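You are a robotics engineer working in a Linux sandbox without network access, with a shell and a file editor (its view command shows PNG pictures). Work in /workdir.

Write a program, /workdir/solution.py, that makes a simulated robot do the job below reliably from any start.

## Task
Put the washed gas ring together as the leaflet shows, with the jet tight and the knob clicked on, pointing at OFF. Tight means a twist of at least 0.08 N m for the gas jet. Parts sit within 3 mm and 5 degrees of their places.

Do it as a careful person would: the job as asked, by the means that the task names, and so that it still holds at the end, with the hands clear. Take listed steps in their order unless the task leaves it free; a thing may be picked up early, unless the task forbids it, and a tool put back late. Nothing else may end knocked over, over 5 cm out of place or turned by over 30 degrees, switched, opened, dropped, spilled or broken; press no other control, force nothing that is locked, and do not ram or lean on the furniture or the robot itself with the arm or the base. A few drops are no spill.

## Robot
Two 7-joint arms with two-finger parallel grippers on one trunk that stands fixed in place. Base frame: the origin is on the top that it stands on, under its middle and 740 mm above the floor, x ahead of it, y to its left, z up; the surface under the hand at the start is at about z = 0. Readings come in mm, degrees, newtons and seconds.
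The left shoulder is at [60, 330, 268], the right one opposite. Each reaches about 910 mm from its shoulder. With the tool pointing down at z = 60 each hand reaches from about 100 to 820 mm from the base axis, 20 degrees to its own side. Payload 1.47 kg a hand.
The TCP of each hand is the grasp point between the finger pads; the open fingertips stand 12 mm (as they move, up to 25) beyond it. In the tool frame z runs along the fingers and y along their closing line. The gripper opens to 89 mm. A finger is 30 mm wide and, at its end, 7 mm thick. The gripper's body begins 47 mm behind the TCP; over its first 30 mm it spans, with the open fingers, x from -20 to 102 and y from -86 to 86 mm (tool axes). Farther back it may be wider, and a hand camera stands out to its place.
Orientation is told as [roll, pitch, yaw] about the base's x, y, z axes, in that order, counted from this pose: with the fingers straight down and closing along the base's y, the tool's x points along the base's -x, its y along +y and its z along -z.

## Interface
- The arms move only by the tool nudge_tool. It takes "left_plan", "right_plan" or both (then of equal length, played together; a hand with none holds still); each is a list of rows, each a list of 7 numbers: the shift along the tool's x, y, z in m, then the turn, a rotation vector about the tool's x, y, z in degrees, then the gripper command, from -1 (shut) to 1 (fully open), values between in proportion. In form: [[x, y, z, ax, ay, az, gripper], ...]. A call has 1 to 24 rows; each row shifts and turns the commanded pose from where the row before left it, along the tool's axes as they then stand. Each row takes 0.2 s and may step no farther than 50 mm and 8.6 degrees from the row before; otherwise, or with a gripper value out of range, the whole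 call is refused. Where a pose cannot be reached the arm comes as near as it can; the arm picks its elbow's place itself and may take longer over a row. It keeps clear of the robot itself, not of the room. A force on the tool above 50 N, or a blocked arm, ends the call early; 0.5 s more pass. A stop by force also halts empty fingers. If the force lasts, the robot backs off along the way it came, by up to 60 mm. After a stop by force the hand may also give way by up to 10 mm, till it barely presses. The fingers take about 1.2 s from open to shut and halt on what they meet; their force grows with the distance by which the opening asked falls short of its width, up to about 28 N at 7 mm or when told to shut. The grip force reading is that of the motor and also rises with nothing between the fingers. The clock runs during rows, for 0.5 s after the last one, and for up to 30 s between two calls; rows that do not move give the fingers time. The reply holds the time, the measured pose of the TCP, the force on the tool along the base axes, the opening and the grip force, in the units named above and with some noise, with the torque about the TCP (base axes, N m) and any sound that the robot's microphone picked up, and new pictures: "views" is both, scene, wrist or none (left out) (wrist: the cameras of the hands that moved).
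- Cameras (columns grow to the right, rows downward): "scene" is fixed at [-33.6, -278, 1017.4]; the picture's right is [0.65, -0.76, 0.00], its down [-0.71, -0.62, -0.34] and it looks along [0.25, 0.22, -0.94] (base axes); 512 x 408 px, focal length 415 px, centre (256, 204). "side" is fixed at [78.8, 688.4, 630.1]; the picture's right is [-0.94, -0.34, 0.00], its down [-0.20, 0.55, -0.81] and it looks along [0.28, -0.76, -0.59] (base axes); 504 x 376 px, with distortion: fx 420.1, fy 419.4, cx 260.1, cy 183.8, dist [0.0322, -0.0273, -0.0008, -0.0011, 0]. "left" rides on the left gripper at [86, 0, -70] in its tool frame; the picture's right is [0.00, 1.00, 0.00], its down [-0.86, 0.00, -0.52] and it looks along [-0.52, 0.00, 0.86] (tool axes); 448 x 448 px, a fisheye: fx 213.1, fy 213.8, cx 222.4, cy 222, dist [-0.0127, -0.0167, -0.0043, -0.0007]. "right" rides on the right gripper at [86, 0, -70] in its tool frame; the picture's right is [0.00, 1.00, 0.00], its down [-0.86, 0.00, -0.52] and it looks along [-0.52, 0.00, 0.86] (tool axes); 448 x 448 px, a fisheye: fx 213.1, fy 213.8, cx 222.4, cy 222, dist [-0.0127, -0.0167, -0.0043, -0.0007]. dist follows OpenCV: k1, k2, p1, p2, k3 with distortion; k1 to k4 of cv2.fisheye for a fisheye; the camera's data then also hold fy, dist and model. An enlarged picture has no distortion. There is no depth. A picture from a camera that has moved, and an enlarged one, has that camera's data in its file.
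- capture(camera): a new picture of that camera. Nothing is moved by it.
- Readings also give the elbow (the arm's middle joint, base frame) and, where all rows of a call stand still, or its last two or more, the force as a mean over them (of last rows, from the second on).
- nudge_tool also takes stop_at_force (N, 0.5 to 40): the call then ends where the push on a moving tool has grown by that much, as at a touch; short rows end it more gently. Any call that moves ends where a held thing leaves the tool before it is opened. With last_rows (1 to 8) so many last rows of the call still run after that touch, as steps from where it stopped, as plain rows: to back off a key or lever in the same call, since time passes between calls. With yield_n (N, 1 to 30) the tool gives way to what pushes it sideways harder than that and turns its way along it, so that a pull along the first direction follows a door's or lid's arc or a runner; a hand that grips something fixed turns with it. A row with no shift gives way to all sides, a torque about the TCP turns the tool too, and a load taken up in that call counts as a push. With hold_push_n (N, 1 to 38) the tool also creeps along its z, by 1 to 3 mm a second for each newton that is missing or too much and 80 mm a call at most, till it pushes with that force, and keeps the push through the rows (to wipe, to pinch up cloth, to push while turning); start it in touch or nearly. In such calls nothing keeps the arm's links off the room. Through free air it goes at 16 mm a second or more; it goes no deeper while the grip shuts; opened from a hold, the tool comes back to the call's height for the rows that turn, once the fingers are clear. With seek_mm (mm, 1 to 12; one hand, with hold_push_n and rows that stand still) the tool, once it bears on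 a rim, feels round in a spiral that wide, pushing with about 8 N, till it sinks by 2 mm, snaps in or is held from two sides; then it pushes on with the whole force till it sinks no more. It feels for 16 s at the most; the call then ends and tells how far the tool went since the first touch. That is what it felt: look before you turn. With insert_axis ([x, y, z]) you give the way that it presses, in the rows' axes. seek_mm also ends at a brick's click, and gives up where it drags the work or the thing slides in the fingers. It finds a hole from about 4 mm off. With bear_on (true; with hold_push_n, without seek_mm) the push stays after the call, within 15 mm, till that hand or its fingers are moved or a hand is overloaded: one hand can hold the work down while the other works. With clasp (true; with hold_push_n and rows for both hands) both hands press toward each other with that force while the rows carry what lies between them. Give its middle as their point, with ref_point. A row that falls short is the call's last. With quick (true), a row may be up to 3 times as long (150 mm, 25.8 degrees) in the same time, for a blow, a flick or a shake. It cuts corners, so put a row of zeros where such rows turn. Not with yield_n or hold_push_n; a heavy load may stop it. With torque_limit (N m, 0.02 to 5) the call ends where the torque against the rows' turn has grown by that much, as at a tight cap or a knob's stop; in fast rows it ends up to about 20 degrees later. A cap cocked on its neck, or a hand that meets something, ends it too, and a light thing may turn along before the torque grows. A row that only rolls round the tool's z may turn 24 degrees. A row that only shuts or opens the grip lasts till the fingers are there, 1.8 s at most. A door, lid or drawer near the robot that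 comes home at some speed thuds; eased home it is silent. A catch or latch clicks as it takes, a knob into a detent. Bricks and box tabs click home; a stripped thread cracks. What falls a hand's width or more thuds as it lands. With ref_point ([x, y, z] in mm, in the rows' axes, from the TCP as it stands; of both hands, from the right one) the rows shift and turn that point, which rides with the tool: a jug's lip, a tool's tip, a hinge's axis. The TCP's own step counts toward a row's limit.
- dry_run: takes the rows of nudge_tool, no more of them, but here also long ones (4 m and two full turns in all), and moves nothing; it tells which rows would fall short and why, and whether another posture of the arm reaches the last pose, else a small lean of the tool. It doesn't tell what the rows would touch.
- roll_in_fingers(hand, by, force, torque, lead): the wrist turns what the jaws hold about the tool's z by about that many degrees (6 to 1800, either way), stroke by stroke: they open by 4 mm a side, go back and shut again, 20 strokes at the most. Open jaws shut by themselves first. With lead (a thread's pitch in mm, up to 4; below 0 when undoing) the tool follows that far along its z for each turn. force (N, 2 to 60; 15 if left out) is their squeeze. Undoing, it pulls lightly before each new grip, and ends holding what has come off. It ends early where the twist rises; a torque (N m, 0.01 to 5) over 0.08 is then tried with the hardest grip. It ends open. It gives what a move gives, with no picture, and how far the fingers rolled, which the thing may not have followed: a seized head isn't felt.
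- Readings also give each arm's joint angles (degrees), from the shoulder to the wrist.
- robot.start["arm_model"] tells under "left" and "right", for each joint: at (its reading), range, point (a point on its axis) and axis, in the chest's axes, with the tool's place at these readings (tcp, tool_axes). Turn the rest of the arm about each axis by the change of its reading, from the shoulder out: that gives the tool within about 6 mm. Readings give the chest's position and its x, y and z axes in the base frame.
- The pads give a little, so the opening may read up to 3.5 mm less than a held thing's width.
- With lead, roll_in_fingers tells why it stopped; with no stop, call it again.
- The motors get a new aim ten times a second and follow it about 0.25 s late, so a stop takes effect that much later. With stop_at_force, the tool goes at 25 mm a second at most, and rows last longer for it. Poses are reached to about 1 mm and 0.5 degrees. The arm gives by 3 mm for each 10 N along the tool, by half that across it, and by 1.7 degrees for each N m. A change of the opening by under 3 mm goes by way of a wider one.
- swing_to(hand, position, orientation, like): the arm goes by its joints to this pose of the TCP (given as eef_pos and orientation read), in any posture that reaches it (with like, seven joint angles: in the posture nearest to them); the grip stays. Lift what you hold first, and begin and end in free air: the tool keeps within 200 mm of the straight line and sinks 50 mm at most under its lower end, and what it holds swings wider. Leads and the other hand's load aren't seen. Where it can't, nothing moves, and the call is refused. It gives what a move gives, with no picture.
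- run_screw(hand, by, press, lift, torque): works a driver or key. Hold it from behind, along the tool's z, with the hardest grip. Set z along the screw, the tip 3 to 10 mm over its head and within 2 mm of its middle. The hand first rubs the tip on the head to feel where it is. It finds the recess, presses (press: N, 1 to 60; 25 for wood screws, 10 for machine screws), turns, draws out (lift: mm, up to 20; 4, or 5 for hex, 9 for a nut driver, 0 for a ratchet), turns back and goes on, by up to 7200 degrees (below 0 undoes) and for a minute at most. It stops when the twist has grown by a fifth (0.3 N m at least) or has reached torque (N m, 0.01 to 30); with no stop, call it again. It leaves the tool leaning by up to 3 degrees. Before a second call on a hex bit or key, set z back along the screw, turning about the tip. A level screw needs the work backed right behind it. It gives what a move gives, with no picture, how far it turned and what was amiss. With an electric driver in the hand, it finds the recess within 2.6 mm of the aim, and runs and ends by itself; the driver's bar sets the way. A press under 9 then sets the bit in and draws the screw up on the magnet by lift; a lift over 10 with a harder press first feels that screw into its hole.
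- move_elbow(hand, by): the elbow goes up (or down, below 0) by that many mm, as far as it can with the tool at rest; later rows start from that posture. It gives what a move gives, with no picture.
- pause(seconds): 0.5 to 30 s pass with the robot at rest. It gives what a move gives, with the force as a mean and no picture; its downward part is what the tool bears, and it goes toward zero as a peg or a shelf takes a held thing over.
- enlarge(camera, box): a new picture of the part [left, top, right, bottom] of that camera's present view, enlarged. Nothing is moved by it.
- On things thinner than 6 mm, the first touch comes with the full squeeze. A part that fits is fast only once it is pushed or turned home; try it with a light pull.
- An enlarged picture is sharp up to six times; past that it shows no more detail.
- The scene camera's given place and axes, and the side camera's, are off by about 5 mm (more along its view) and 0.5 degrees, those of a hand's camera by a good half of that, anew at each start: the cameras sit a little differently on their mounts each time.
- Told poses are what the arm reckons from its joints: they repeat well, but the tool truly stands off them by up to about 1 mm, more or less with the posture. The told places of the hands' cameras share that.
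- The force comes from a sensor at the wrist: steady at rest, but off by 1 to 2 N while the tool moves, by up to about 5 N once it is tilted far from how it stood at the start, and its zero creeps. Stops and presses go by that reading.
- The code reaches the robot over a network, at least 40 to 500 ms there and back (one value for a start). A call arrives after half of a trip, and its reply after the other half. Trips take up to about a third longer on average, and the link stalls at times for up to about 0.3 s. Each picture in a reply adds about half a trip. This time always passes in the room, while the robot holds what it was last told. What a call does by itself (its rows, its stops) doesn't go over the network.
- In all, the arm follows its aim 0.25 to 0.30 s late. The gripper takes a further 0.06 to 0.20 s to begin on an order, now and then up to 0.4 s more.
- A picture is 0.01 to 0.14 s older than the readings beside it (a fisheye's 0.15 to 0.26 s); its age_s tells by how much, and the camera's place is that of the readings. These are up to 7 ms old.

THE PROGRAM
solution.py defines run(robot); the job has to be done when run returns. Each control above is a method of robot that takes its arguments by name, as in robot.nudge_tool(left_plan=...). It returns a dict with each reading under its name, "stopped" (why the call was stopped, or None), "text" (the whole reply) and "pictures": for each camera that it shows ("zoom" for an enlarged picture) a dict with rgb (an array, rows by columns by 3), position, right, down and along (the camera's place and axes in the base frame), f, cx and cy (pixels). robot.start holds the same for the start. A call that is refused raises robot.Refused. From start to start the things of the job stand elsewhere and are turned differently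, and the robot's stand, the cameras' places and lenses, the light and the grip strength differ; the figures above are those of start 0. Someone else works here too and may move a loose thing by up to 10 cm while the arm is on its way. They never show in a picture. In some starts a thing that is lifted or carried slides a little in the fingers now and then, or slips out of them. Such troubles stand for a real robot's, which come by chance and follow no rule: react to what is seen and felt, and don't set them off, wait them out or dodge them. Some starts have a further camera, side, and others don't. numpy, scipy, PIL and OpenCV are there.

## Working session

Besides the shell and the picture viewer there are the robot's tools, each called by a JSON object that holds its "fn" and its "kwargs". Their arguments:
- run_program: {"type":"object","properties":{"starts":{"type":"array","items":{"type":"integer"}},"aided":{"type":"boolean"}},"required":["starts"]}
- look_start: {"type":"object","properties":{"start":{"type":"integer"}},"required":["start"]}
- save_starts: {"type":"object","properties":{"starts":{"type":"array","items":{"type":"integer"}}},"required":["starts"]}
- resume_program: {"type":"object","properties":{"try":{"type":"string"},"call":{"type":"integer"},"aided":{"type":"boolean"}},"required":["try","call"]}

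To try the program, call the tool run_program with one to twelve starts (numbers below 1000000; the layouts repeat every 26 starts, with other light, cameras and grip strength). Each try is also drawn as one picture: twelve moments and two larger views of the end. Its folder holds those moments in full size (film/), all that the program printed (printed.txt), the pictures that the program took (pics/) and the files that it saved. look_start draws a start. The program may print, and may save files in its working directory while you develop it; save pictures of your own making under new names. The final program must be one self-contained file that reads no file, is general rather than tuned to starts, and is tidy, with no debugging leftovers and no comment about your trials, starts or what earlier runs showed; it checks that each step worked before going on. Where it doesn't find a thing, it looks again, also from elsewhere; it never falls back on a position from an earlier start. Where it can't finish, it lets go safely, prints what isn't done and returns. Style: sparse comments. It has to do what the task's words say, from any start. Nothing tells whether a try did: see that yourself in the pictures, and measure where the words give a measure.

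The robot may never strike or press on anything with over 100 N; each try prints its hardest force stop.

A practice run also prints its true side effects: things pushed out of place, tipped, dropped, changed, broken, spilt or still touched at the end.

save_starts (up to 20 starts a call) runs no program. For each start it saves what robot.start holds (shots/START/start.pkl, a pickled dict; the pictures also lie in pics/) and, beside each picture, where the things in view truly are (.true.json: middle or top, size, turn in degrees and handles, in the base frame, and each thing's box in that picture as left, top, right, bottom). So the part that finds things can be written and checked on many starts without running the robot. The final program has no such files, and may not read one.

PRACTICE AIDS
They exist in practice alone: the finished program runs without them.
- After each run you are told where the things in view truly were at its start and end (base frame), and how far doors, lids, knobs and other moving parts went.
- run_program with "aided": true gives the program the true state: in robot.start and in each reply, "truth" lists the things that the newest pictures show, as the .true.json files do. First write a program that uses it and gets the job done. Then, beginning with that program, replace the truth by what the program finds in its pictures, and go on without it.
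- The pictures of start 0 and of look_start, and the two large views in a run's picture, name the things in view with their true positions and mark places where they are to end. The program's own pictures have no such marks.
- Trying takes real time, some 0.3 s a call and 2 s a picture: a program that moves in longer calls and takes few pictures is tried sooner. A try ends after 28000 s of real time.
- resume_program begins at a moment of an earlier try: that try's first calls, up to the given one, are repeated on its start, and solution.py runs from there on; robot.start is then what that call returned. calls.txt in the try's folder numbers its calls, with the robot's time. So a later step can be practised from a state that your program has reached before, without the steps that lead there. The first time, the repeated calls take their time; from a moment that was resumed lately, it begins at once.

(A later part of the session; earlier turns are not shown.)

```bash
cd /workdir && cat src/a_geometry.py; cat z_debug.py; cat lg.py; cat ev.sh
```

```text
"""Puts the gas ring together. Lengths are in mm and angles in degrees; poses are 4 x 4 matrices."""
import re
from collections import namedtuple
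from contextlib import suppress
from functools import cached_property, lru_cache
from itertools import product

import cv2
import numpy as np
from scipy.ndimage import gaussian_filter1d, map_coordinates, maximum_filter1d
from scipy.optimize import least_squares
from scipy.spatial import cKDTree
from scipy.spatial.transform import Rotation


class Trouble(Exception):
    """A step did not work and may be tried again."""


class OutOfReach(Trouble):
    """An arm fell short without touching anything."""


class Hopeless(Exception):
    """There is no use in trying again."""


# ---------------------------------------------------------------- geometry

DOWN = np.diag([-1.0, 1.0, -1.0, 1.0])


def shift(x=0.0, y=0.0, z=0.0):
    pose = np.eye(4)
    pose[:3, 3] = x, y, z
    return pose


def turn(x=0.0, y=0.0, z=0.0):
    pose = np.eye(4)
    pose[:3, :3] = Rotation.from_rotvec([x, y, z], degrees=True).as_matrix()
    return pose


def twist(six):
    return shift(*six[:3]) @ turn(*six[3:])


def untwist(pose):
    return np.r_[pose[:3, 3], Rotation.from_matrix(pose[:3, :3]).as_rotvec(degrees=True)]


def inverse(pose):
    return np.linalg.inv(pose)


def carry(pose, points):
    return np.asarray(points, float) @ pose[:3, :3].T + pose[:3, 3]


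def bearing(vector):
    return np.degrees(np.arctan2(vector[1], vector[0]))


def wrap(angle):
    return (angle + 180) % 360 - 180


def tilt(pose):
    return np.degrees(np.arccos(np.clip(pose[2, 2], -1, 1)))


def apart(a, b):
    """Level distance between two poses."""
    return np.linalg.norm(a[:2, 3] - b[:2, 3])


def level(pose, z=None):
    return shift(*pose[:2, 3], pose[2, 3] if z is None else z) @ turn(z=bearing(pose[:2, 0]))


def grid(low, high, step):
    axes = [np.linspace(a, b, int(np.ceil((b - a) / step)) + 1) for a, b in zip(low, high)]
    return np.stack(np.meshgrid(*axes, indexing="ij"), -1).reshape(-1, len(axes))


def lowest(shape, pose):
    return (shape.hull @ pose[2, :3]).min() + pose[2, 3]


class Shape:
    """A rigid thing: the edges that a camera can see and the solids that it fills."""

    def __init__(self, name, colour="black"):
        self.name, self.colour = name, colour
        self.points = self.tangents = self.hull = np.zeros((0, 3))
        self.boxes, self.lathes, self.walls = [], [], []

    def add(self, points, tangents, at, shown=True):
        self.hull = np.r_[self.hull, carry(at, points)]
        if shown:
            self.points = np.r_[self.points, carry(at, points)]
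            self.tangents = np.r_[self.tangents, tangents @ at[:3, :3].T]
        return self

    def line(self, corners, at=np.eye(4), step=2.0, closed=True):
        corners = np.array(corners, float)
        for a, b in zip(corners if closed else corners[:-1], np.roll(corners, -1, 0)):
            length = np.linalg.norm(b - a)
            n = max(1, int(length / step))
            self.add(a + np.outer((np.arange(n) + 1) / (n + 1), b - a), np.tile((b - a) / length, (n, 1)), at)
        return self

    def rectangle(self, x0, x1, y0, y1, z, **options):
        return self.line([(x0, y0, z), (x1, y0, z), (x1, y1, z), (x0, y1, z)], **options)

    def circle(self, r, z, at=np.eye(4), shown=True):
        a = np.linspace(0, 2 * np.pi, int(24 + 1.5 * r), endpoint=False)
        return self.add(np.c_[r * np.cos(a), r * np.sin(a), z + 0 * a], np.c_[-np.sin(a), np.cos(a), 0 * a], at, shown)

    def lathe(self, profile, at=np.eye(4), plain=()):
        """A solid of revolution; every corner of the (r, z) profile but the plain ones is an edge."""
        for i, (a, b) in enumerate(zip(profile, np.roll(profile, -1, 0))):
            for k, (r, z) in enumerate(np.linspace(a, b, int(np.hypot(*(b - a)) / 4) + 1, endpoint=False)):
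                if r > 0:
                    self.circle(r, z, at, k == 0 and i not in plain)
            if abs(b[1] - a[1]) > 4 and a[0] > 0:
                self.walls.append((at[:3, 3], np.array(a), b))
        corners = np.round(np.array(profile) * 10).astype(np.int32)
        mask = np.zeros(corners.max(0)[::-1] + 2, np.uint8)
        self.lathes.append((at[:3, 3], cv2.fillPoly(mask, [corners], 1) > 0))
        return self

    def box(self, low, high, at=np.eye(4), step=4.0):
        self.boxes.append((inverse(at), np.array(low, float), np.array(high, float)))
        points = grid(low, high, step)
        return self.add(points[np.any((points == low) | (points == high), 1)], None, at, shown=False)

    def join(self, other, at):
        self.boxes += [(into @ inverse(at), low, high) for into, low, high in other.boxes]
        return self.add(other.points, other.tangents, at)

    def edges(self, eye):
        """Points and tangents of the edges, with the outlines that round walls show to an eye at this place."""
        points, tangents = [self.points], [self.tangents]
        for origin, a, b in self.walls:
            (x, y, z), (dr, dz) = eye - origin, b - a
            cosine = (a[0] + (z - a[1]) * dr / dz) / (np.hypot(x, y) + 1e-6)
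            for side in (1, -1) if abs(cosine) < 0.9 else ():
                angle = np.arctan2(y, x) + side * np.arccos(cosine)
                plane = np.array([[np.cos(angle), np.sin(angle), 0], [0, 0, 1]])
                line = np.linspace(a, b, int(abs(dz) / 1.5) + 2)[1:-1] + (0.15, 0)
                points.append(origin + line @ plane)
                tangents.append(np.tile((b - a) @ plane / np.hypot(dr, dz), (len(line), 1)))
        return np.concatenate(points), np.concatenate(tangents)

    def solid(self, points):
        inside = np.zeros(points.shape[:-1], bool)
        for into, low, high in self.boxes:
            local = carry(into, points)
            inside |= np.all((local > low) & (local < high), -1)
        for origin, mask in self.lathes:
            local = (points - origin) * 10
            r, z = np.hypot(local[..., 0], local[..., 1]).round(), local[..., 2].round()
            inside |= mask[np.clip(z, -1, len(mask) - 1).astype(int), np.minimum(r, mask.shape[1] - 1).astype(int)]
        return inside


# ================= DEBUG (not part of the final program)
import time as _time, traceback as _tb, pickle as _pickle
np.set_printoptions(suppress=True, precision=2, linewidth=200)
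_LOG = []
_TRUTH = []
_N = [0]
_J = [None]


def _log(*a):
    t = _J[0].arms[0].readings.get("t", 0) if _J[0] else 0
    with open("log.txt", "a") as f:
        print(f"[{_N[0]:3d} {t:6.1f}]", *a, file=f)


class _Robot:
    def __init__(self, robot):
        self._r, self.start, self.Refused = robot, robot.start, robot.Refused

    def __getattr__(self, name):
        def call(**k):
            r = getattr(self._r, name)(**k)
            _N[0] += 1
            for t in r.get('truth') or []:
                _TRUTH.append((_N[0], t))
            opts = {a: b for a, b in k.items() if "plan" not in a}
            side = "left" if "left_plan" in k or k.get("hand") == "left" else "right"
            if name == "dry_run":
                if "short" in r["text"]:
                    _log("   dry_run", side, r["text"][:230].replace("\n", " "))
            elif name not in ("enlarge", "capture"):
                extra = [l for l in r["text"].split("\n") if not re.match(r"(left_|right_|chest|t:|left joints|right joints)", l)]
                _log("  ", name, side[0], len(k.get(side + "_plan", [])), opts or "", np.array(r[side + "_eef_pos"]), np.array(r[side + "_orientation"]), "F", np.array(r[side + "_contact_force"]),
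                     "T", np.array(r[side + "_wrist_torque"]), "w", r[side + "_grip_width"], "E", int(r[side + "_elbow"][2]), "|", " ".join(extra)[:400])
            return r
        return call


def _overlay(view, shape, pose, name):
    im = cv2.resize((255 * (view.rgb / 255) ** 0.7).astype(np.uint8), None, fx=1.5, fy=1.5, interpolation=cv2.INTER_CUBIC)
    pass
    for u in view.edges(shape, pose)[1]:
        cv2.circle(im, tuple(np.round(((u + .5) * 1.5 - .5) * 8).astype(int)), 7, (0, 255, 0), -1, cv2.LINE_AA, 3)
    cv2.imwrite(name, im[:, :, ::-1], [cv2.IMWRITE_JPEG_QUALITY, 88])


_fit0 = fit


def fit(views, shape, pose, freedom, reach=3.0):
    import sys
    f = _fit0(views, shape, pose, freedom, reach)
    who = sys._getframe(1).f_code.co_name
    if who not in ("spot", "settle", "<listcomp>", "<genexpr>", "calibrate") and not (who == "inspect_load" and reach == 3):
        j = _J[0]
        rel = untwist(inverse(j.body.pose) @ f.pose) if j.body.pose is not None else ""
        _log(f" FIT {who} {shape.name} score {f.score:.2f} n {f.count} change(tool)", (lambda d: np.r_[j.arm.pose[:3, :3].T @ (f.pose[:3, 3] - pose[:3, 3]), j.arm.pose[:3, :3].T @ pose[:3, :3] @ d[3:]])(untwist(inverse(pose) @ f.pose)), "in body", rel)
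        tag = f"f{_N[0]:03d}_{who}_{shape.name.split()[-1]}"
        _overlay(views[0], shape, f.pose, tag + ".jpg")
        v = views[0]
        _pickle.dump(dict(rgb=v.rgb.astype(np.float16), pose=v.pose, focal=v.focal, centre=v.centre, tool=j.arm.pose, width=j.arm.width, start=pose, end=f.pose, name=shape.name, body=j.body.pose,
                          hiding=[(s.name, p) for s, p in v.hiding]), open(tag + ".pkl", "wb"))
    return f


def _wrap(cls, name):
    old = getattr(cls, name)

    def new(self, *a, **k):
        def show(x):
            if isinstance(x, Thing):
                return x.part.name + ("" if x.pose is None else str(untwist(x.pose)))
            if isinstance(x, Step):
                return x.part.name
            if isinstance(x, Arm):
                return x.side
            if isinstance(x, np.ndarray) and x.shape == (4, 4):
                return str(untwist(x))
            if isinstance(x, list) and x and isinstance(x[0], Thing):
                return str([t.part.name for t in x])
            if isinstance(x, (bool, type(None), float, int)) or isinstance(x, np.ndarray) and x.size < 4:
                return str(x)
            return "."
        _log(">", name, *map(show, a))
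        try:
            r = old(self, *a, **k)
        except Trouble as e:
            _log("! TROUBLE in", name, e)
            raise
        _log("<", name, *[show(x) for x in a if isinstance(x, Thing)], "=", show(r))
        return r
    setattr(cls, name, new)


for _n in "search calibrate take finish lower release tighten click_on fit_part choose recognise hand_views back_off set_down bring_out insert is_seated leave trace make_out".split():
    if hasattr(Job, _n):
        _wrap(Job, _n)
_wrap(Arm, 'swing')
_spot0 = spot


def spot(view, part, centre, radius, *a, **k):
    fits = _spot0(view, part, centre, radius, *a, **k)
    good = [f for f in fits if f.score > 0.28]
    if good:
        _log("   spot", part.name, [(round(float(f.score), 2), untwist(f.pose)[[0, 1, 2, 5]].round().tolist()) for f in good])
    return fits


_note0 = Arm.note


def _note(self, reply, slack=None):
    before = self.aim
    r = _note0(self, reply, slack)
    _log("      aim: step", untwist(self.aim)[:3] - untwist(before)[:3], "miss", self.pose[:3, 3] - self.aim[:3, 3], untwist(self.pose @ inverse(self.aim))[3:])
    return r


Arm.note = _note
_init0 = Job.__init__


def _init(self, robot):
    _init0(self, robot)
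    _J[0] = self


Job.__init__ = _init
_run0 = run


def run(robot):
    try:
        _run0(_Robot(robot))
    except Exception:
        _log(_tb.format_exc())
        print(_tb.format_exc()[-200:])


def _save(job, index):
    parents = {id(t): ("t", i) for i, t in enumerate(job.things)}
    parents.update({id(a): ("a", i) for i, a in enumerate(job.arms)})
    arms = [{k: (v.__dict__ if k == "camera" else v) for k, v in a.__dict__.items() if k not in ("robot", "readings")} for a in job.arms]
    things = [(t.local, parents.get(id(t.parent)), t.lost, t.grip and tuple(t.grip)) for t in job.things]
    _pickle.dump(dict(arms=arms, things=things, index=index, arm=job.arms.index(job.arm), n=_N[0], done=[job.things.index(t) for t in job.done],
                      extra={k: v for k, v in job.__dict__.items() if k in ("bare", "shunned", "scene_fix")}), open(f"state{index:02d}_{_N[0]}.pkl", "wb"))


def _load(robot, path):
    d = _pickle.load(open(path, "rb"))
    class R:
        start = _pickle.load(open("/workdir/shots/16/start.pkl", "rb"))
    job, readings = Job(R), dict(robot.start)
    job.robot = robot
    job.__dict__.update(d["extra"])
    for a, state in zip(job.arms, d["arms"]):
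        a.__dict__.update(state); a.robot, a.readings = robot, readings
        a.camera = View.__new__(View); a.camera.__dict__.update(state["camera"])
    job.arm = job.arms[d["arm"]]
    for t, (local, p, lost, grip) in zip(job.things, d["things"]):
        t.local, t.lost, t.grip, t.parent = local, lost, grip and Grip(*grip), p and (job.things if p[0] == "t" else job.arms)[p[1]]
    job.done = [job.things[i] for i in d["done"]]
    _J[0], _N[0] = job, d["n"]
    return job, d["index"]


_fit_part0 = Job.fit_part


def _fit_part(self, step):
    _save(self, len(self.done))
    return _fit_part0(self, step)


Job.fit_part = _fit_part
if "RESUME" in globals():
    def _run0(robot):
        job, index = _load(robot, RESUME)
        if "EXPERIMENT" in globals():
            return EXPERIMENT(job)
        try:
            for step in LEAFLET[index:globals().get("UNTIL", 99)]:
                job.fit_part(step)
        except (Trouble, Hopeless) as e:
            print("Stopped", e)
        job.leave()


_settle0 = settle


def settle(views, part, guesses):
    r = _settle0(views, part, guesses)
    _log("      settle", [(round(tilt(p)), carry(p, part.middle).round().tolist()) for p in r[:3]])
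    return r


_survey0 = Job.survey


def _survey(self, thing, centre, radius):
    n0 = _N[0]; t0 = _time.time()
    views, guesses = _survey0(self, thing, centre, radius)
    truth = list({tuple(t["centre"]): t for n, t in _TRUTH if n > n0 and t["name"] == thing.part.name}.values())
    _log("SURVEY", thing.part.name, np.array(centre), radius, len(views), f"{_time.time() - t0:.0f}s", "best", [(round(float(e), 1), carry(g, thing.part.middle).round().tolist()) for e, g in guesses[:2]], "truth", [(t["centre"], t.get("tilt", 0)) for t in truth if t["centre"][2] < 90 or t.get("tilt", 0) > 6 or len(truth) < 2])
    data = [dict(rgb=v.rgb.astype(np.float16), pose=v.pose, focal=v.focal, centre=v.centre, hiding=[(s.name, p) for s, p in v.hiding], width=89) for v in views]
    _pickle.dump(dict(name=thing.part.name, centre=centre, radius=radius, views=data, truth=truth, guesses=guesses, body=self.body.pose), open(f"survey{_N[0]:03d}.pkl", "wb"))
    return views, guesses


Job.survey = _survey
_take0 = Job.take


def _take(self, thing, ways, points):
    r = _take0(self, thing, ways, points)
    if r:
        _log("   TOOK", thing.part.name, "w", thing.grip.width, "z", thing.grip.z, "tool tilt", round(tilt(self.arm.pose @ DOWN)), "part tilt", round(tilt(thing.pose)))
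    return r


Job.take = _take
if "DROPS" in globals():
    import random as _random
    _bring0 = Job.bring
    _dropped = []

    def _bring(self, thing, goal):
        import sys
        arm, rng = self.arm, _random.Random(int(goal[0, 3] * 1000))
        if thing in _dropped or rng.random() > DROPS.get(thing.part.name.split()[-1], 0):
            return _bring0(self, thing, goal)
        _dropped.append(thing)
        rows = arm.rows(arm.low_route(goal, carry(thing.local, thing.part.hull), self.terrain(thing)))
        cut = max(rng.randrange(len(rows) // 3, len(rows)) - 2, 0)
        arm.asked = arm.width + 5
        arm.play([r if i < cut else r[:6] + [2 * arm.asked / 89 - 1] for i, r in enumerate(rows)][:cut + 4])
        arm.play(arm.still(2))
        arm.rise(30)
        arm.grip(0)
        raise Trouble("DROPPED ON PURPOSE")

    Job.bring = _bring
import sys,re
# lg.py run [from to] [-v]: compact log
a=[x for x in sys.argv[1:] if x[0]!='-']; v='-v' in sys.argv
import glob
f=glob.glob(f'/workdir/runs/{a[0]}*/log.txt')[0]
lo,hi=(int(a[1]),int(a[2])) if len(a)>2 else (0,10**6)
n=0
for l in open(f):
    m=re.match(r'\[\s*(\d+)',l)
    if m: n=int(m.group(1))
    if not lo<=n<=hi: continue
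    if re.search(r'[<>] (recognise|choose|release)|< (fit_part|seat|take)|> (seat)',l): continue
    if 'move_elbow' in l and not v: continue
    if 'aim:' in l and '-a' not in sys.argv: continue
    if not v and ('spot ' in l or ('nudge_tool' in l and l.rstrip().endswith('|') and 'force' not in l and 'hold' not in l)): continue
    l=re.sub(r' +',' ',l.rstrip()).replace('[ ','[').replace('the force on the tool changed by as much as was asked; the commanded pose now lies on the','FORCE').replace('nudge_tool','nt').replace('change(tool)','d')
    print(l[:260])
#!/bin/bash
# ev.sh RUN [n]: the unusual events of a try
grep -E "TROUBLE in|> trace|< make_out.*True|> lower|> swing|SURVEY|Traceback" runs/$1/log.txt | grep -vE "TROUBLE in (seat|bring_out|make_out|trace|set_down|hand_views)" | cut -c1-${3:-170} | head -${2:-14}
```

```bash
cd /workdir && ls runs/028_start106 runs/028_start117 runs/028_start111 | head -150 | tr '\n' ' '; python3 lg.py 028_start117 290 400 | cut -c1-220
```

```text
runs/028_start106: calls.txt f034_sight_dish.jpg f034_sight_dish.pkl f037_sight_dish.jpg f037_sight_dish.pkl f042_inspect_load_dish.jpg f042_inspect_load_dish.pkl f046_sight_body.jpg f046_sight_body.pkl f047_inspect_load_dish.jpg f047_inspect_load_dish.pkl f053_is_seated_dish.jpg f053_is_seated_dish.pkl f057_sight_jet.jpg f057_sight_jet.pkl f060_sight_jet.jpg f060_sight_jet.pkl f065_inspect_load_jet.jpg f065_inspect_load_jet.pkl f069_sight_body.jpg f069_sight_body.pkl f070_inspect_load_jet.jpg f070_inspect_load_jet.pkl f078_is_seated_jet.jpg f078_is_seated_jet.pkl f082_sight_tube.jpg f082_sight_tube.pkl f085_sight_tube.jpg f085_sight_tube.pkl f090_inspect_load_tube.jpg f090_inspect_load_tube.pkl f094_sight_body.jpg f094_sight_body.pkl f095_inspect_load_tube.jpg f095_inspect_load_tube.pkl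 f102_is_seated_tube.jpg f102_is_seated_tube.pkl f106_sight_head.jpg f106_sight_head.pkl f109_sight_head.jpg f109_sight_head.pkl f114_inspect_load_head.jpg f114_inspect_load_head.pkl f118_sight_body.jpg f118_sight_body.pkl f119_inspect_load_head.jpg f119_inspect_load_head.pkl f126_is_seated_head.jpg f126_is_seated_head.pkl f130_sight_ring.jpg f130_sight_ring.pkl f133_sight_ring.jpg f133_sight_ring.pkl f142_sight_ring.jpg f142_sight_ring.pkl f145_sight_ring.jpg f145_sight_ring.pkl f150_inspect_load_ring.jpg f150_inspect_load_ring.pkl f154_sight_body.jpg f154_sight_body.pkl f155_inspect_load_ring.jpg f155_inspect_load_ring.pkl f161_is_seated_ring.jpg f161_is_seated_ring.pkl f165_sight_cover.jpg f165_sight_cover.pkl f168_sight_cover.jpg f168_sight_cover.pkl f173_inspect_load_cover.jpg f173_inspect_load_cover.pkl f177_sight_body.jpg f177_sight_body.pkl f178_inspect_load_cover.jpg f178_inspect_load_cover.pkl f184_is_seated_cover.jpg f184_is_seated_cover.pkl f188_sight_crown.jpg f188_sight_crown.pkl f191_sight_crown.jpg f191_sight_crown.pkl f196_inspect_load_crown.jpg f196_inspect_load_crown.pkl f200_sight_body.jpg f200_sight_body.pkl f201_inspect_load_crown.jpg f201_inspect_load_crown.pkl f207_is_seated_crown.jpg f207_is_seated_crown.pkl f211_sight_cap.jpg f211_sight_cap.pkl f214_sight_cap.jpg f214_sight_cap.pkl f219_inspect_load_cap.jpg f219_inspect_load_cap.pkl f249_sight_cap.jpg f249_sight_cap.pkl f252_sight_cap.jpg f252_sight_cap.pkl f257_inspect_load_cap.jpg f257_inspect_load_cap.pkl f261_sight_body.jpg f261_sight_body.pkl f262_inspect_load_cap.jpg f262_inspect_load_cap.pkl f268_is_seated_cap.jpg f268_is_seated_cap.pkl f275_sight_support.jpg f275_sight_support.pkl f278_sight_support.jpg f278_sight_support.pkl f283_inspect_load_support.jpg f283_inspect_load_support.pkl f288_sight_body.jpg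 f288_sight_body.pkl f289_inspect_load_support.jpg f289_inspect_load_support.pkl f293_inspect_load_support.jpg f293_inspect_load_support.pkl f297_is_seated_support.jpg f297_is_seated_support.pkl f301_sight_support.jpg f301_sight_support.pkl f304_sight_support.jpg f304_sight_support.pkl f309_inspect_load_support.jpg f309_inspect_load_support.pkl f313_sight_body.jpg f313_sight_body.pkl f314_inspect_load_support.jpg f314_inspect_load_support.pkl f318_inspect_load_support.jpg f318_inspect_load_support.pkl f320_inspect_load_support.jpg f320_inspect_load_support.pkl f322_sight_body.jpg f322_sight_body.pkl f323_inspect_load_support.jpg f323_inspect_load_support.pkl f327_inspect_load_support.jpg f327_inspect_load_support.pkl f329_inspect_load_support.jpg f329_inspect_load_support.pkl f331_sight_body.jpg f331_sight_body.pkl f332_inspect_load_support.jpg f332_inspect_load_support.pkl f336_inspect_load_support.jpg f336_inspect_load_support.pkl [291 503.1] FIT sight pot support score 0.66 n 146 d [-0.15 0.12 -0. -0. 0. 0.01] in body [-96.97 -322.41 11.49 -0.71 0.83 83.28]
[293 504.5] nt r 11 {'stop_at_force': 8} [316.6 -689.9 86.3] [-0.1 1. 83.2] F [0.6 0.5 0.2] T [-0.1 0.08 0.01] w 25.7 E 552 |
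[296 510.6] FIT inspect_load pot support score 0.75 n 146 d [-0.15 0.64 0.16 -0.38 0.72 0.23] in body [-97.17 -322.04 42.25 -1.08 1.7 83.04]
[296 510.6] TOOK pot support w 10 z 50 tool tilt 1 part tilt 2
[296 510.6] > insert pot support[315.23 -698.24 42.26 -1.08 1.7 83.22] gas ring body[411.37 -375.9 0. -0. 0. 0.18] . 19 0 5
[300 514.9] FIT sight gas ring body score 0.64 n 364 d [-0.42 -0.29 0. -0. 0. 0.2 ] in body [-0.09 0.5 0. -0. 0. -0.2 ]
[301 514.9] FIT inspect_load pot support score 0.79 n 144 d [-0.18 -0.03 0.16 0.01 0.03 0.02] in body [65.09 -65.26 88.58 -1.17 0.32 135.22]
[303 516.7] nt r 3 {'stop_at_force': 8} [470.6 -435.3 155.2] [-0.4 0.1 135.2] F [0.6 0.1 -1.5] T [-0.03 0.09 0.02] w 10.0 E 564 |
[304 518.0] nt r 24 {'stop_at_force': 8} [470.5 -435. 132.3] [-0.4 0. 135.2] F [-1.3 1.2 1.1] T [0. 0.1 0. ] w 10.0 E 561 |
[305 523.5] nt r 4 {'stop_at_force': 8} [470.6 -435.1 132.3] [-0.4 -0.2 135.2] F [-0.3 -0.1 0.4] T [0.04 0.04 0.02] w 10.0 E 561 | stopped in row 4 (right hand): FORCE row's line, as far along as the tool got
[305 525.1] < insert pot support[475.69 -439.89 57.04 -0.77 0.29 135.2 ] gas ring body[411.29 -375.4 0. -0. 0.01 -0.02] = None
[305 525.1] > finish pot support[475.69 -439.89 57.04 -0.77 0.29 135.2 ] pot support
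[307 527.5] > is_seated pot support[476.06 -440.34 57. -1.31 0.65 135.2 ] pot support
[308 527.5] FIT is_seated pot support score 0.71 n 140 d [-0.01 0.2 -0.28 -0.06 0.42 -0.13] in body [64.9 -65.19 57.78 -1.65 0.76 135.12]
[308 527.5] < is_seated pot support[476.33 -440.47 57.5 -1.17 0.49 134.98] = .
[308 527.5] < finish pot support[476.33 -440.47 57.5 -1.17 0.49 134.98] = None
[308 527.5] > fit_part pot support
[308 527.5] > search .
[308 527.5] < search = None
[309 528.8] > take pot support[263.36 -699.02 11.5 -0.75 0.81 85.38] . .
[312 532.3] FIT sight pot support score 0.15 n 136 d [0.41 -4.03 0.01 -0. -0. -0.46] in body [-143.85 -324.4 11.49 -0.75 0.81 85.85]
[312 532.3] FIT sight pot support score 0.79 n 141 d [-0.04 -0.16 0. -0. -0. -1.26] in body [-142.08 -316.93 11.48 -0.72 0.83 83.66]
[315 534.0] FIT sight pot support score 0.72 n 141 d [0.4 0.11 -0. -0. -0. -0.02] in body [-142.24 -317.31 11.49 -0.72 0.83 83.68]
[315 534.0] FIT sight pot support score 0.72 n 141 d [0.4 0.11 -0. -0. -0. -0.02] in body [-142.24 -317.31 11.49 -0.72 0.83 83.68]
[318 535.8] FIT sight pot support score 0.75 n 144 d [-0.41 -0.18 0. -0. 0. 0.01] in body [-142.01 -316.92 11.48 -0.72 0.83 83.67]
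[320 537.2] nt r 11 {'stop_at_force': 8} [270.5 -683.7 86.9] [-0.1 0.9 83.6] F [0.2 -0.2 0.5] T [0. 0.03 0.01] w 25.7 E 558 |
[323 543.3] FIT inspect_load pot support score 0.85 n 151 d [0.74 0.26 0.03 -0.36 0.85 -0.05] in body [-142.36 -317.63 41.57 -1.04 1.78 83.71]
[323 543.3] TOOK pot support w 10 z 50 tool tilt 1 part tilt 2
[323 543.3] > insert pot support[268.84 -692.98 41.58 -1.04 1.79 83.69] gas ring body[411.29 -375.4 0. -0. 0.01 -0.02] . 19 0 5
[328 551.9] FIT sight gas ring body score 0.73 n 409 d [0.29 0.16 -0. 0. -0. -0.3 ] in body [-0.09 0.31 0. -0. 0. 0.3 ]
[329 551.9] FIT inspect_load pot support score 0.68 n 145 d [-0.07 -0.21 0.02 0.12 0.01 0.82] in body [-64.92 64.72 88.13 0.29 1.05 -46.2 ]
[331 553.7] nt r 3 {'stop_at_force': 8} [352.2 -315.9 154.4] [-0.4 0.1 -44. ] F [0. 0.4 -0.9] T [-0.06 0.01 0.02] w 10.0 E 546 |
[332 555.0] nt r 24 {'stop_at_force': 8} [352.7 -316.4 132.4] [-0.4 -0.2 -44.1] F [0.9 -1.5 3.2] T [-0.16 -0.07 0.01] w 10.0 E 551 |
[333 560.5] nt r 3 {'stop_at_force': 8} [352.8 -316.5 132.4] [-0.3 -0.1 -44. ] F [-0.3 -0.9 8.3] T [-0.07 0.05 0.02] w 10.0 E 551 |
[333 561.8] < insert pot support[346.62 -310.81 57.41 0.39 0.79 -44.72] gas ring body[411.19 -375.08 0. -0. 0.01 0.28] = None
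[333 561.8] > finish pot support[346.62 -310.81 57.41 0.39 0.79 -44.72] pot support
[335 565.2] > is_seated pot support[346.54 -310.81 57.42 0.33 0.92 -44.72] pot support
[336 565.2] FIT is_seated pot support score 0.74 n 138 d [-0.17 0.42 -0.16 0.2 0.41 0.21] in body [-64.64 65.24 57.66 0.36 1.41 -45.21]
[336 565.2] < is_seated pot support[345.83 -310.34 57.51 0.39 0.95 -44.72] = .
[336 565.2] < finish pot support[345.83 -310.34 57.51 0.39 0.95 -44.72] = None
[336 565.2] > fit_part pot support
[336 565.2] > search .
[336 565.2] < search = None
[337 566.8] > take pot support[217.51 -695.32 11.5 -0.75 0.81 85.38] . .
[341 575.4] FIT sight pot support score 0.08 n 136 d [0.42 -3.04 -0. 0. 0. -0.21] in body [-192.25 -319.97 11.48 -0.74 0.81 85.32]
[341 575.4] FIT sight pot support score 0.10 n 172 d [-0.23 1.93 0.01 -0. -0. 0.49] in body [-216.13 -313.21 11.47 -0.8 0.77 90.61]
[341 575.4] ! TROUBLE in take the pot support is not where it was
[341 575.4] > back_off pot support[217.51 -695.32 11.5 -0.75 0.81 85.38] False
[343 577.9] < back_off pot support[217.51 -695.32 11.5 -0.75 0.81 85.38] = None
[343 577.9] > search ['draining holder']
[343 577.9] > hand_views [287.89 -680.93]
[346 580.4] < hand_views = .
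[346 580.4] < search = None
[347 583.3] > take pot support[268.1 -693.5 11.5 -0.73 0.82 83.6 ] . .
[350 586.6] FIT sight pot support score 0.23 n 144 d [3.69 0.25 -0. 0. -0.01 -3.55] in body [-145.32 -321.36 11.55 -0.71 0.84 86.87]
[350 586.6] FIT sight pot support score 0.14 n 168 d [1.76 2.05 0. 0. 0. -0.79] in body [-164.74 -311.32 11.51 -0.78 0.79 90.11]
[350 586.6] ! TROUBLE in take the pot support is not where it was
[350 586.6] > back_off pot support[268.1 -693.5 11.5 -0.73 0.82 83.6 ] True
[352 589.0] < back_off pot support[268.1 -693.5 11.5 -0.73 0.82 83.6 ] = None
[352 589.0] > search ['draining holder']
[352 589.0] > hand_views [338.9 -681.31]
[355 591.5] < hand_views = .
[355 591.5] < search = None
[355 591.5] > trace pot support[268.1 -693.5 11.5 -0.73 0.82 83.6 ]
[355 591.5] > hand_views [270.73 -670.04 0. ] 3 150 0.0
[365 607.6] < hand_views = .
[365 607.6] SURVEY pot support [270.73 -670.04 0. ] 200 3 56s best [(4.4, [388.0, -685.0, 54.0]), (4.2, [393.0, -682.0, 53.0])] truth []
[365 607.6] > make_out pot support[268.1 -693.5 11.5 -0.73 0.82 83.6 ] [362.27 -707.54 30.81 37.5 37.5 84.22]
[365 607.6] > hand_views [388.28 -684.54 54.23] 3 77.02127178203499 54.2301270189222
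[375 652.2] < hand_views = .
[375 652.2] SURVEY pot support [388.28 -684.54 54.23] 30 3 39s best [(4.3, [406.0, -685.0, 49.0]), (3.7, [406.0, -686.0, 50.0])] truth []
[375 652.2] settle [(91, [407.0, -689.0, 50.0])]
[375 652.2] < make_out pot support[268.1 -693.5 11.5 -0.73 0.82 83.6 ] = False
[375 652.2] > make_out pot support[268.1 -693.5 11.5 -0.73 0.82 83.6 ] [268.1 -693.5 11.5 -0.73 0.82 83.6 ]
[375 652.2] > hand_views [270.73 -670.04 46.09] 3 77.02127178203499 46.09324513329279
[385 685.8] < hand_views = .
[385 685.8] SURVEY pot support [270.73 -670.04 46.09] 30 3 32s best [(3.0, [274.0, -680.0, 7.0]), (2.2, [249.0, -665.0, 49.0])] truth []
[385 685.8] settle []
[385 685.8] < make_out pot support[268.1 -693.5 11.5 -0.73 0.82 83.6 ] = False
[385 685.8] > make_out pot support[268.1 -693.5 11.5 -0.73 0.82 83.6 ] [347.35 -791.16 7.33 39.16 -92.28 -40.64]
[385 685.8] > hand_views [309.52 -806.01 17.43] 3 77.02127178203499 17.430127018922203
[394 716.8] < hand_views = .
[394 716.8] SURVEY pot support [309.52 -806.01 17.43] 30 3 30s best [(3.8, [312.0, -787.0, 10.0]), (3.7, [314.0, -785.0, 0.0])] truth []
[394 716.8] settle []
[394 716.8] < make_out pot support[268.1 -693.5 11.5 -0.73 0.82 83.6 ] = False
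[394 716.8] > hand_views [291.19 -705.08 0. ] 3 150 0.0
```

```bash
cd /workdir && python3 lg.py 028_start117 0 30 -v | grep -E "spot dr|recogn|search" | cut -c1-260; grep -E "spot dr|recognise draining" runs/028_start117/log.txt | cut -c1-260 | head -20; python3 lg.py 028_start117 255 291 | cut -c1-200; cat runs/028_start117/printed.txt | tail -30
```

```text
[0 0.0] > search ['gas ring body']
[5 9.2] < search = None
[17 43.7] > search ['draining holder', 'spill dish', 'gas jet', 'mixing tube', 'burner head', 'flame ring', 'ring cover', 'inner crown', 'flame cap', 'gas knob']
[26 50.0] spot draining holder [(0.66, [335.0, -683.0, -0.0, -5.0]), (0.44, [336.0, -675.0, -0.0, 175.0])]
[26 50.0] spot draining holder [(0.67, [335.0, -683.0, -0.0, -5.0]), (0.33, [335.0, -683.0, -0.0, 175.0])]
[26 50.0] < search = None
[26 50.0] > search .
[26 50.0] < search = None
[ 26   50.0] > recognise draining holder .
[ 26   50.0]    spot draining holder [(0.66, [335.0, -683.0, -0.0, -5.0]), (0.44, [336.0, -675.0, -0.0, 175.0])]
[ 26   50.0]    spot draining holder [(0.67, [335.0, -683.0, -0.0, -5.0]), (0.33, [335.0, -683.0, -0.0, 175.0])]
[ 26   50.0] < recognise draining holder[ 335.17 -682.95   -0.     -0.      0.     -4.74] = True
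[259  456.1] > recognise draining holder[ 335.17 -682.95   -0.     -0.      0.     -4.74] .
[259  456.1]    spot draining holder [(0.59, [334.0, -685.0, 0.0, -5.0]), (0.34, [334.0, -686.0, 0.0, 176.0]), (0.39, [288.0, -681.0, 0.0, -5.0])]
[259  456.1] < recognise draining holder[ 287.89 -680.93    0.     -0.      0.     -4.62] = True
[346  580.4] > recognise draining holder[ 287.89 -680.93    0.     -0.      0.     -4.62] .
[346  580.4]    spot draining holder [(0.49, [339.0, -681.0, -0.0, -6.0])]
[346  580.4] < recognise draining holder[ 338.9  -681.31   -0.     -0.      0.     -6.4 ] = True
[355  591.5] > recognise draining holder[ 338.9  -681.31   -0.     -0.      0.     -6.4 ] .
[355  591.5]    spot draining holder [(0.73, [339.0, -682.0, -0.0, -6.0]), (0.4, [289.0, -676.0, -0.0, -6.0])]
[355  591.5] < recognise draining holder[ 339.03 -681.74   -0.     -0.     -0.     -6.37] = True
[255 451.9] > is_seated flame cap[411.48 -374.76 101.11 -0.07 0.11 60. ] flame cap
[256 451.9] FIT is_seated flame cap score 0.82 n 93 d [0.2 -0.63 0.41 -0.45 0.2 -0.01] in body [0.56 -0.36 101.59 0.19 0.48 60.01]
[256 451.9] < is_seated flame cap[411.24 -375.14 102. 0. 0. 60.06] = .
[256 451.9] < finish flame cap[411.24 -375.14 102. 0. 0. 60.06] = None
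[256 451.9] > fit_part pot support
[256 451.9] > search ['draining holder']
[256 451.9] > hand_views [335.17 -682.95]
[259 456.1] < hand_views = .
[259 456.1] < search = None
[260 459.3] > take pot support[355.06 -706.42 11.5 -0.75 0.81 85.38] . .
[263 463.6] FIT sight pot support score 0.86 n 136 d [-0.19 -0.44 0. -0. 0. 0.1 ] in body [-56.08 -331.06 11.49 -0.75 0.8 85.22]
[263 463.6] FIT sight pot support score 0.86 n 136 d [-0.19 -0.44 0. -0. 0. 0.1 ] in body [-56.08 -331.06 11.49 -0.75 0.8 85.22]
[266 465.5] FIT sight pot support score 0.90 n 136 d [-0.02 -0.21 0. 0. 0. -0.11] in body [-55.87 -331.06 11.49 -0.75 0.81 85.33]
[268 466.9] nt r 11 {'stop_at_force': 8} [357. -697.3 86.4] [0. 1.1 85.4] F [0.1 -0.3 0. ] T [0.02 0.02 0.02] w 25.7 E 543 |
[271 472.7] FIT inspect_load pot support score 0.83 n 151 d [-0.75 0.05 0.17 -0.45 -0.04 -0.06] in body [-55.67 -330.62 41.6 -0.36 1.11 85.38]
[271 472.7] TOOK pot support w 10 z 50 tool tilt 1 part tilt 1
[271 472.7] > insert pot support[355.93 -705.82 41.61 -0.36 1.11 85.44] gas ring body[411.23 -375.14 0. -0. 0. 0.06] . 19 0 5
[276 481.4] FIT sight gas ring body score 0.59 n 415 d [-0.43 0.63 -0.01 0. -0. -0.12] in body [0.14 -0.75 0. -0. 0. 0.12]
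[277 481.4] FIT inspect_load pot support score 0.75 n 144 d [-0.12 -0.06 0.04 0.06 0.03 0.03] in body [64.83 64.75 88.68 1.34 0.42 -135.26]
[279 483.1] nt r 3 {'stop_at_force': 8} [470.7 -316.8 154.8] [-0.3 1.3 -135.2] F [0.7 0.3 -1.2] T [-0.07 0.09 0.02] w 10.0 E 564 |
[280 484.4] nt r 24 {'stop_at_force': 8} [470.5 -316.8 132.2] [-0.3 1.1 -135.1] F [-1. -0.6 2.2] T [-0.04 0.14 0.03] w 10.0 E 563 |
[281 489.9] nt r 4 {'stop_at_force': 8} [470.7 -316.7 132.2] [-0.4 1. -135.1] F [-0.3 0.1 1. ] T [-0.03 0.09 0.02] w 10.0 E 564 | stopped in row 4 (right hand): FORCE row's line, as far along as the t
[281 491.6] < insert pot support[476.33 -310.83 57.25 1.05 0.45 -135.07] gas ring body[411.37 -375.9 0. -0. 0. 0.18] = None
[281 491.6] > finish pot support[476.33 -310.83 57.25 1.05 0.45 -135.07] pot support
[283 494.5] > is_seated pot support[476.33 -310.83 57.25 1.05 0.45 -135.07] pot support
[284 494.5] FIT is_seated pot support score 0.72 n 138 d [-0.01 -0.19 0.71 -0.06 0.07 0.12] in body [64.92 65.19 56.79 1.29 0.46 -135.12]
[284 494.5] < is_seated pot support[476.23 -310.64 57.49 1.17 0.49 -134.81] = .
[284 494.5] < finish pot support[476.23 -310.64 57.49 1.17 0.49 -134.81] = None
[284 494.5] > fit_part pot support
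[284 494.5] > search .
[284 494.5] < search = None
[285 495.8] > take pot support[309.21 -702.72 11.5 -0.75 0.81 85.38] . .
[288 501.2] FIT sight pot support score 0.39 n 177 d [1.22 4.24 -0.01 0. 0. 1.9 ] in body [-107.53 -327.37 11.51 -0.76 0.79 83.3 ]
[288 501.2] FIT sight pot support score 0.66 n 146 d [0.48 -0.77 0. -0. -0. -1.09] in body [-96.87 -322.58 11.5 -0.71 0.83 83.29]
[291 503.1] FIT sight pot support score 0.66 n 146 d [-0.15 0.12 -0. -0. 0. 0.01] in body [-96.97 -322.41 11.49 -0.71 0.83 83.28]
Stopped: cannot find the pot support. Not fitted: pot support, gas knob
```

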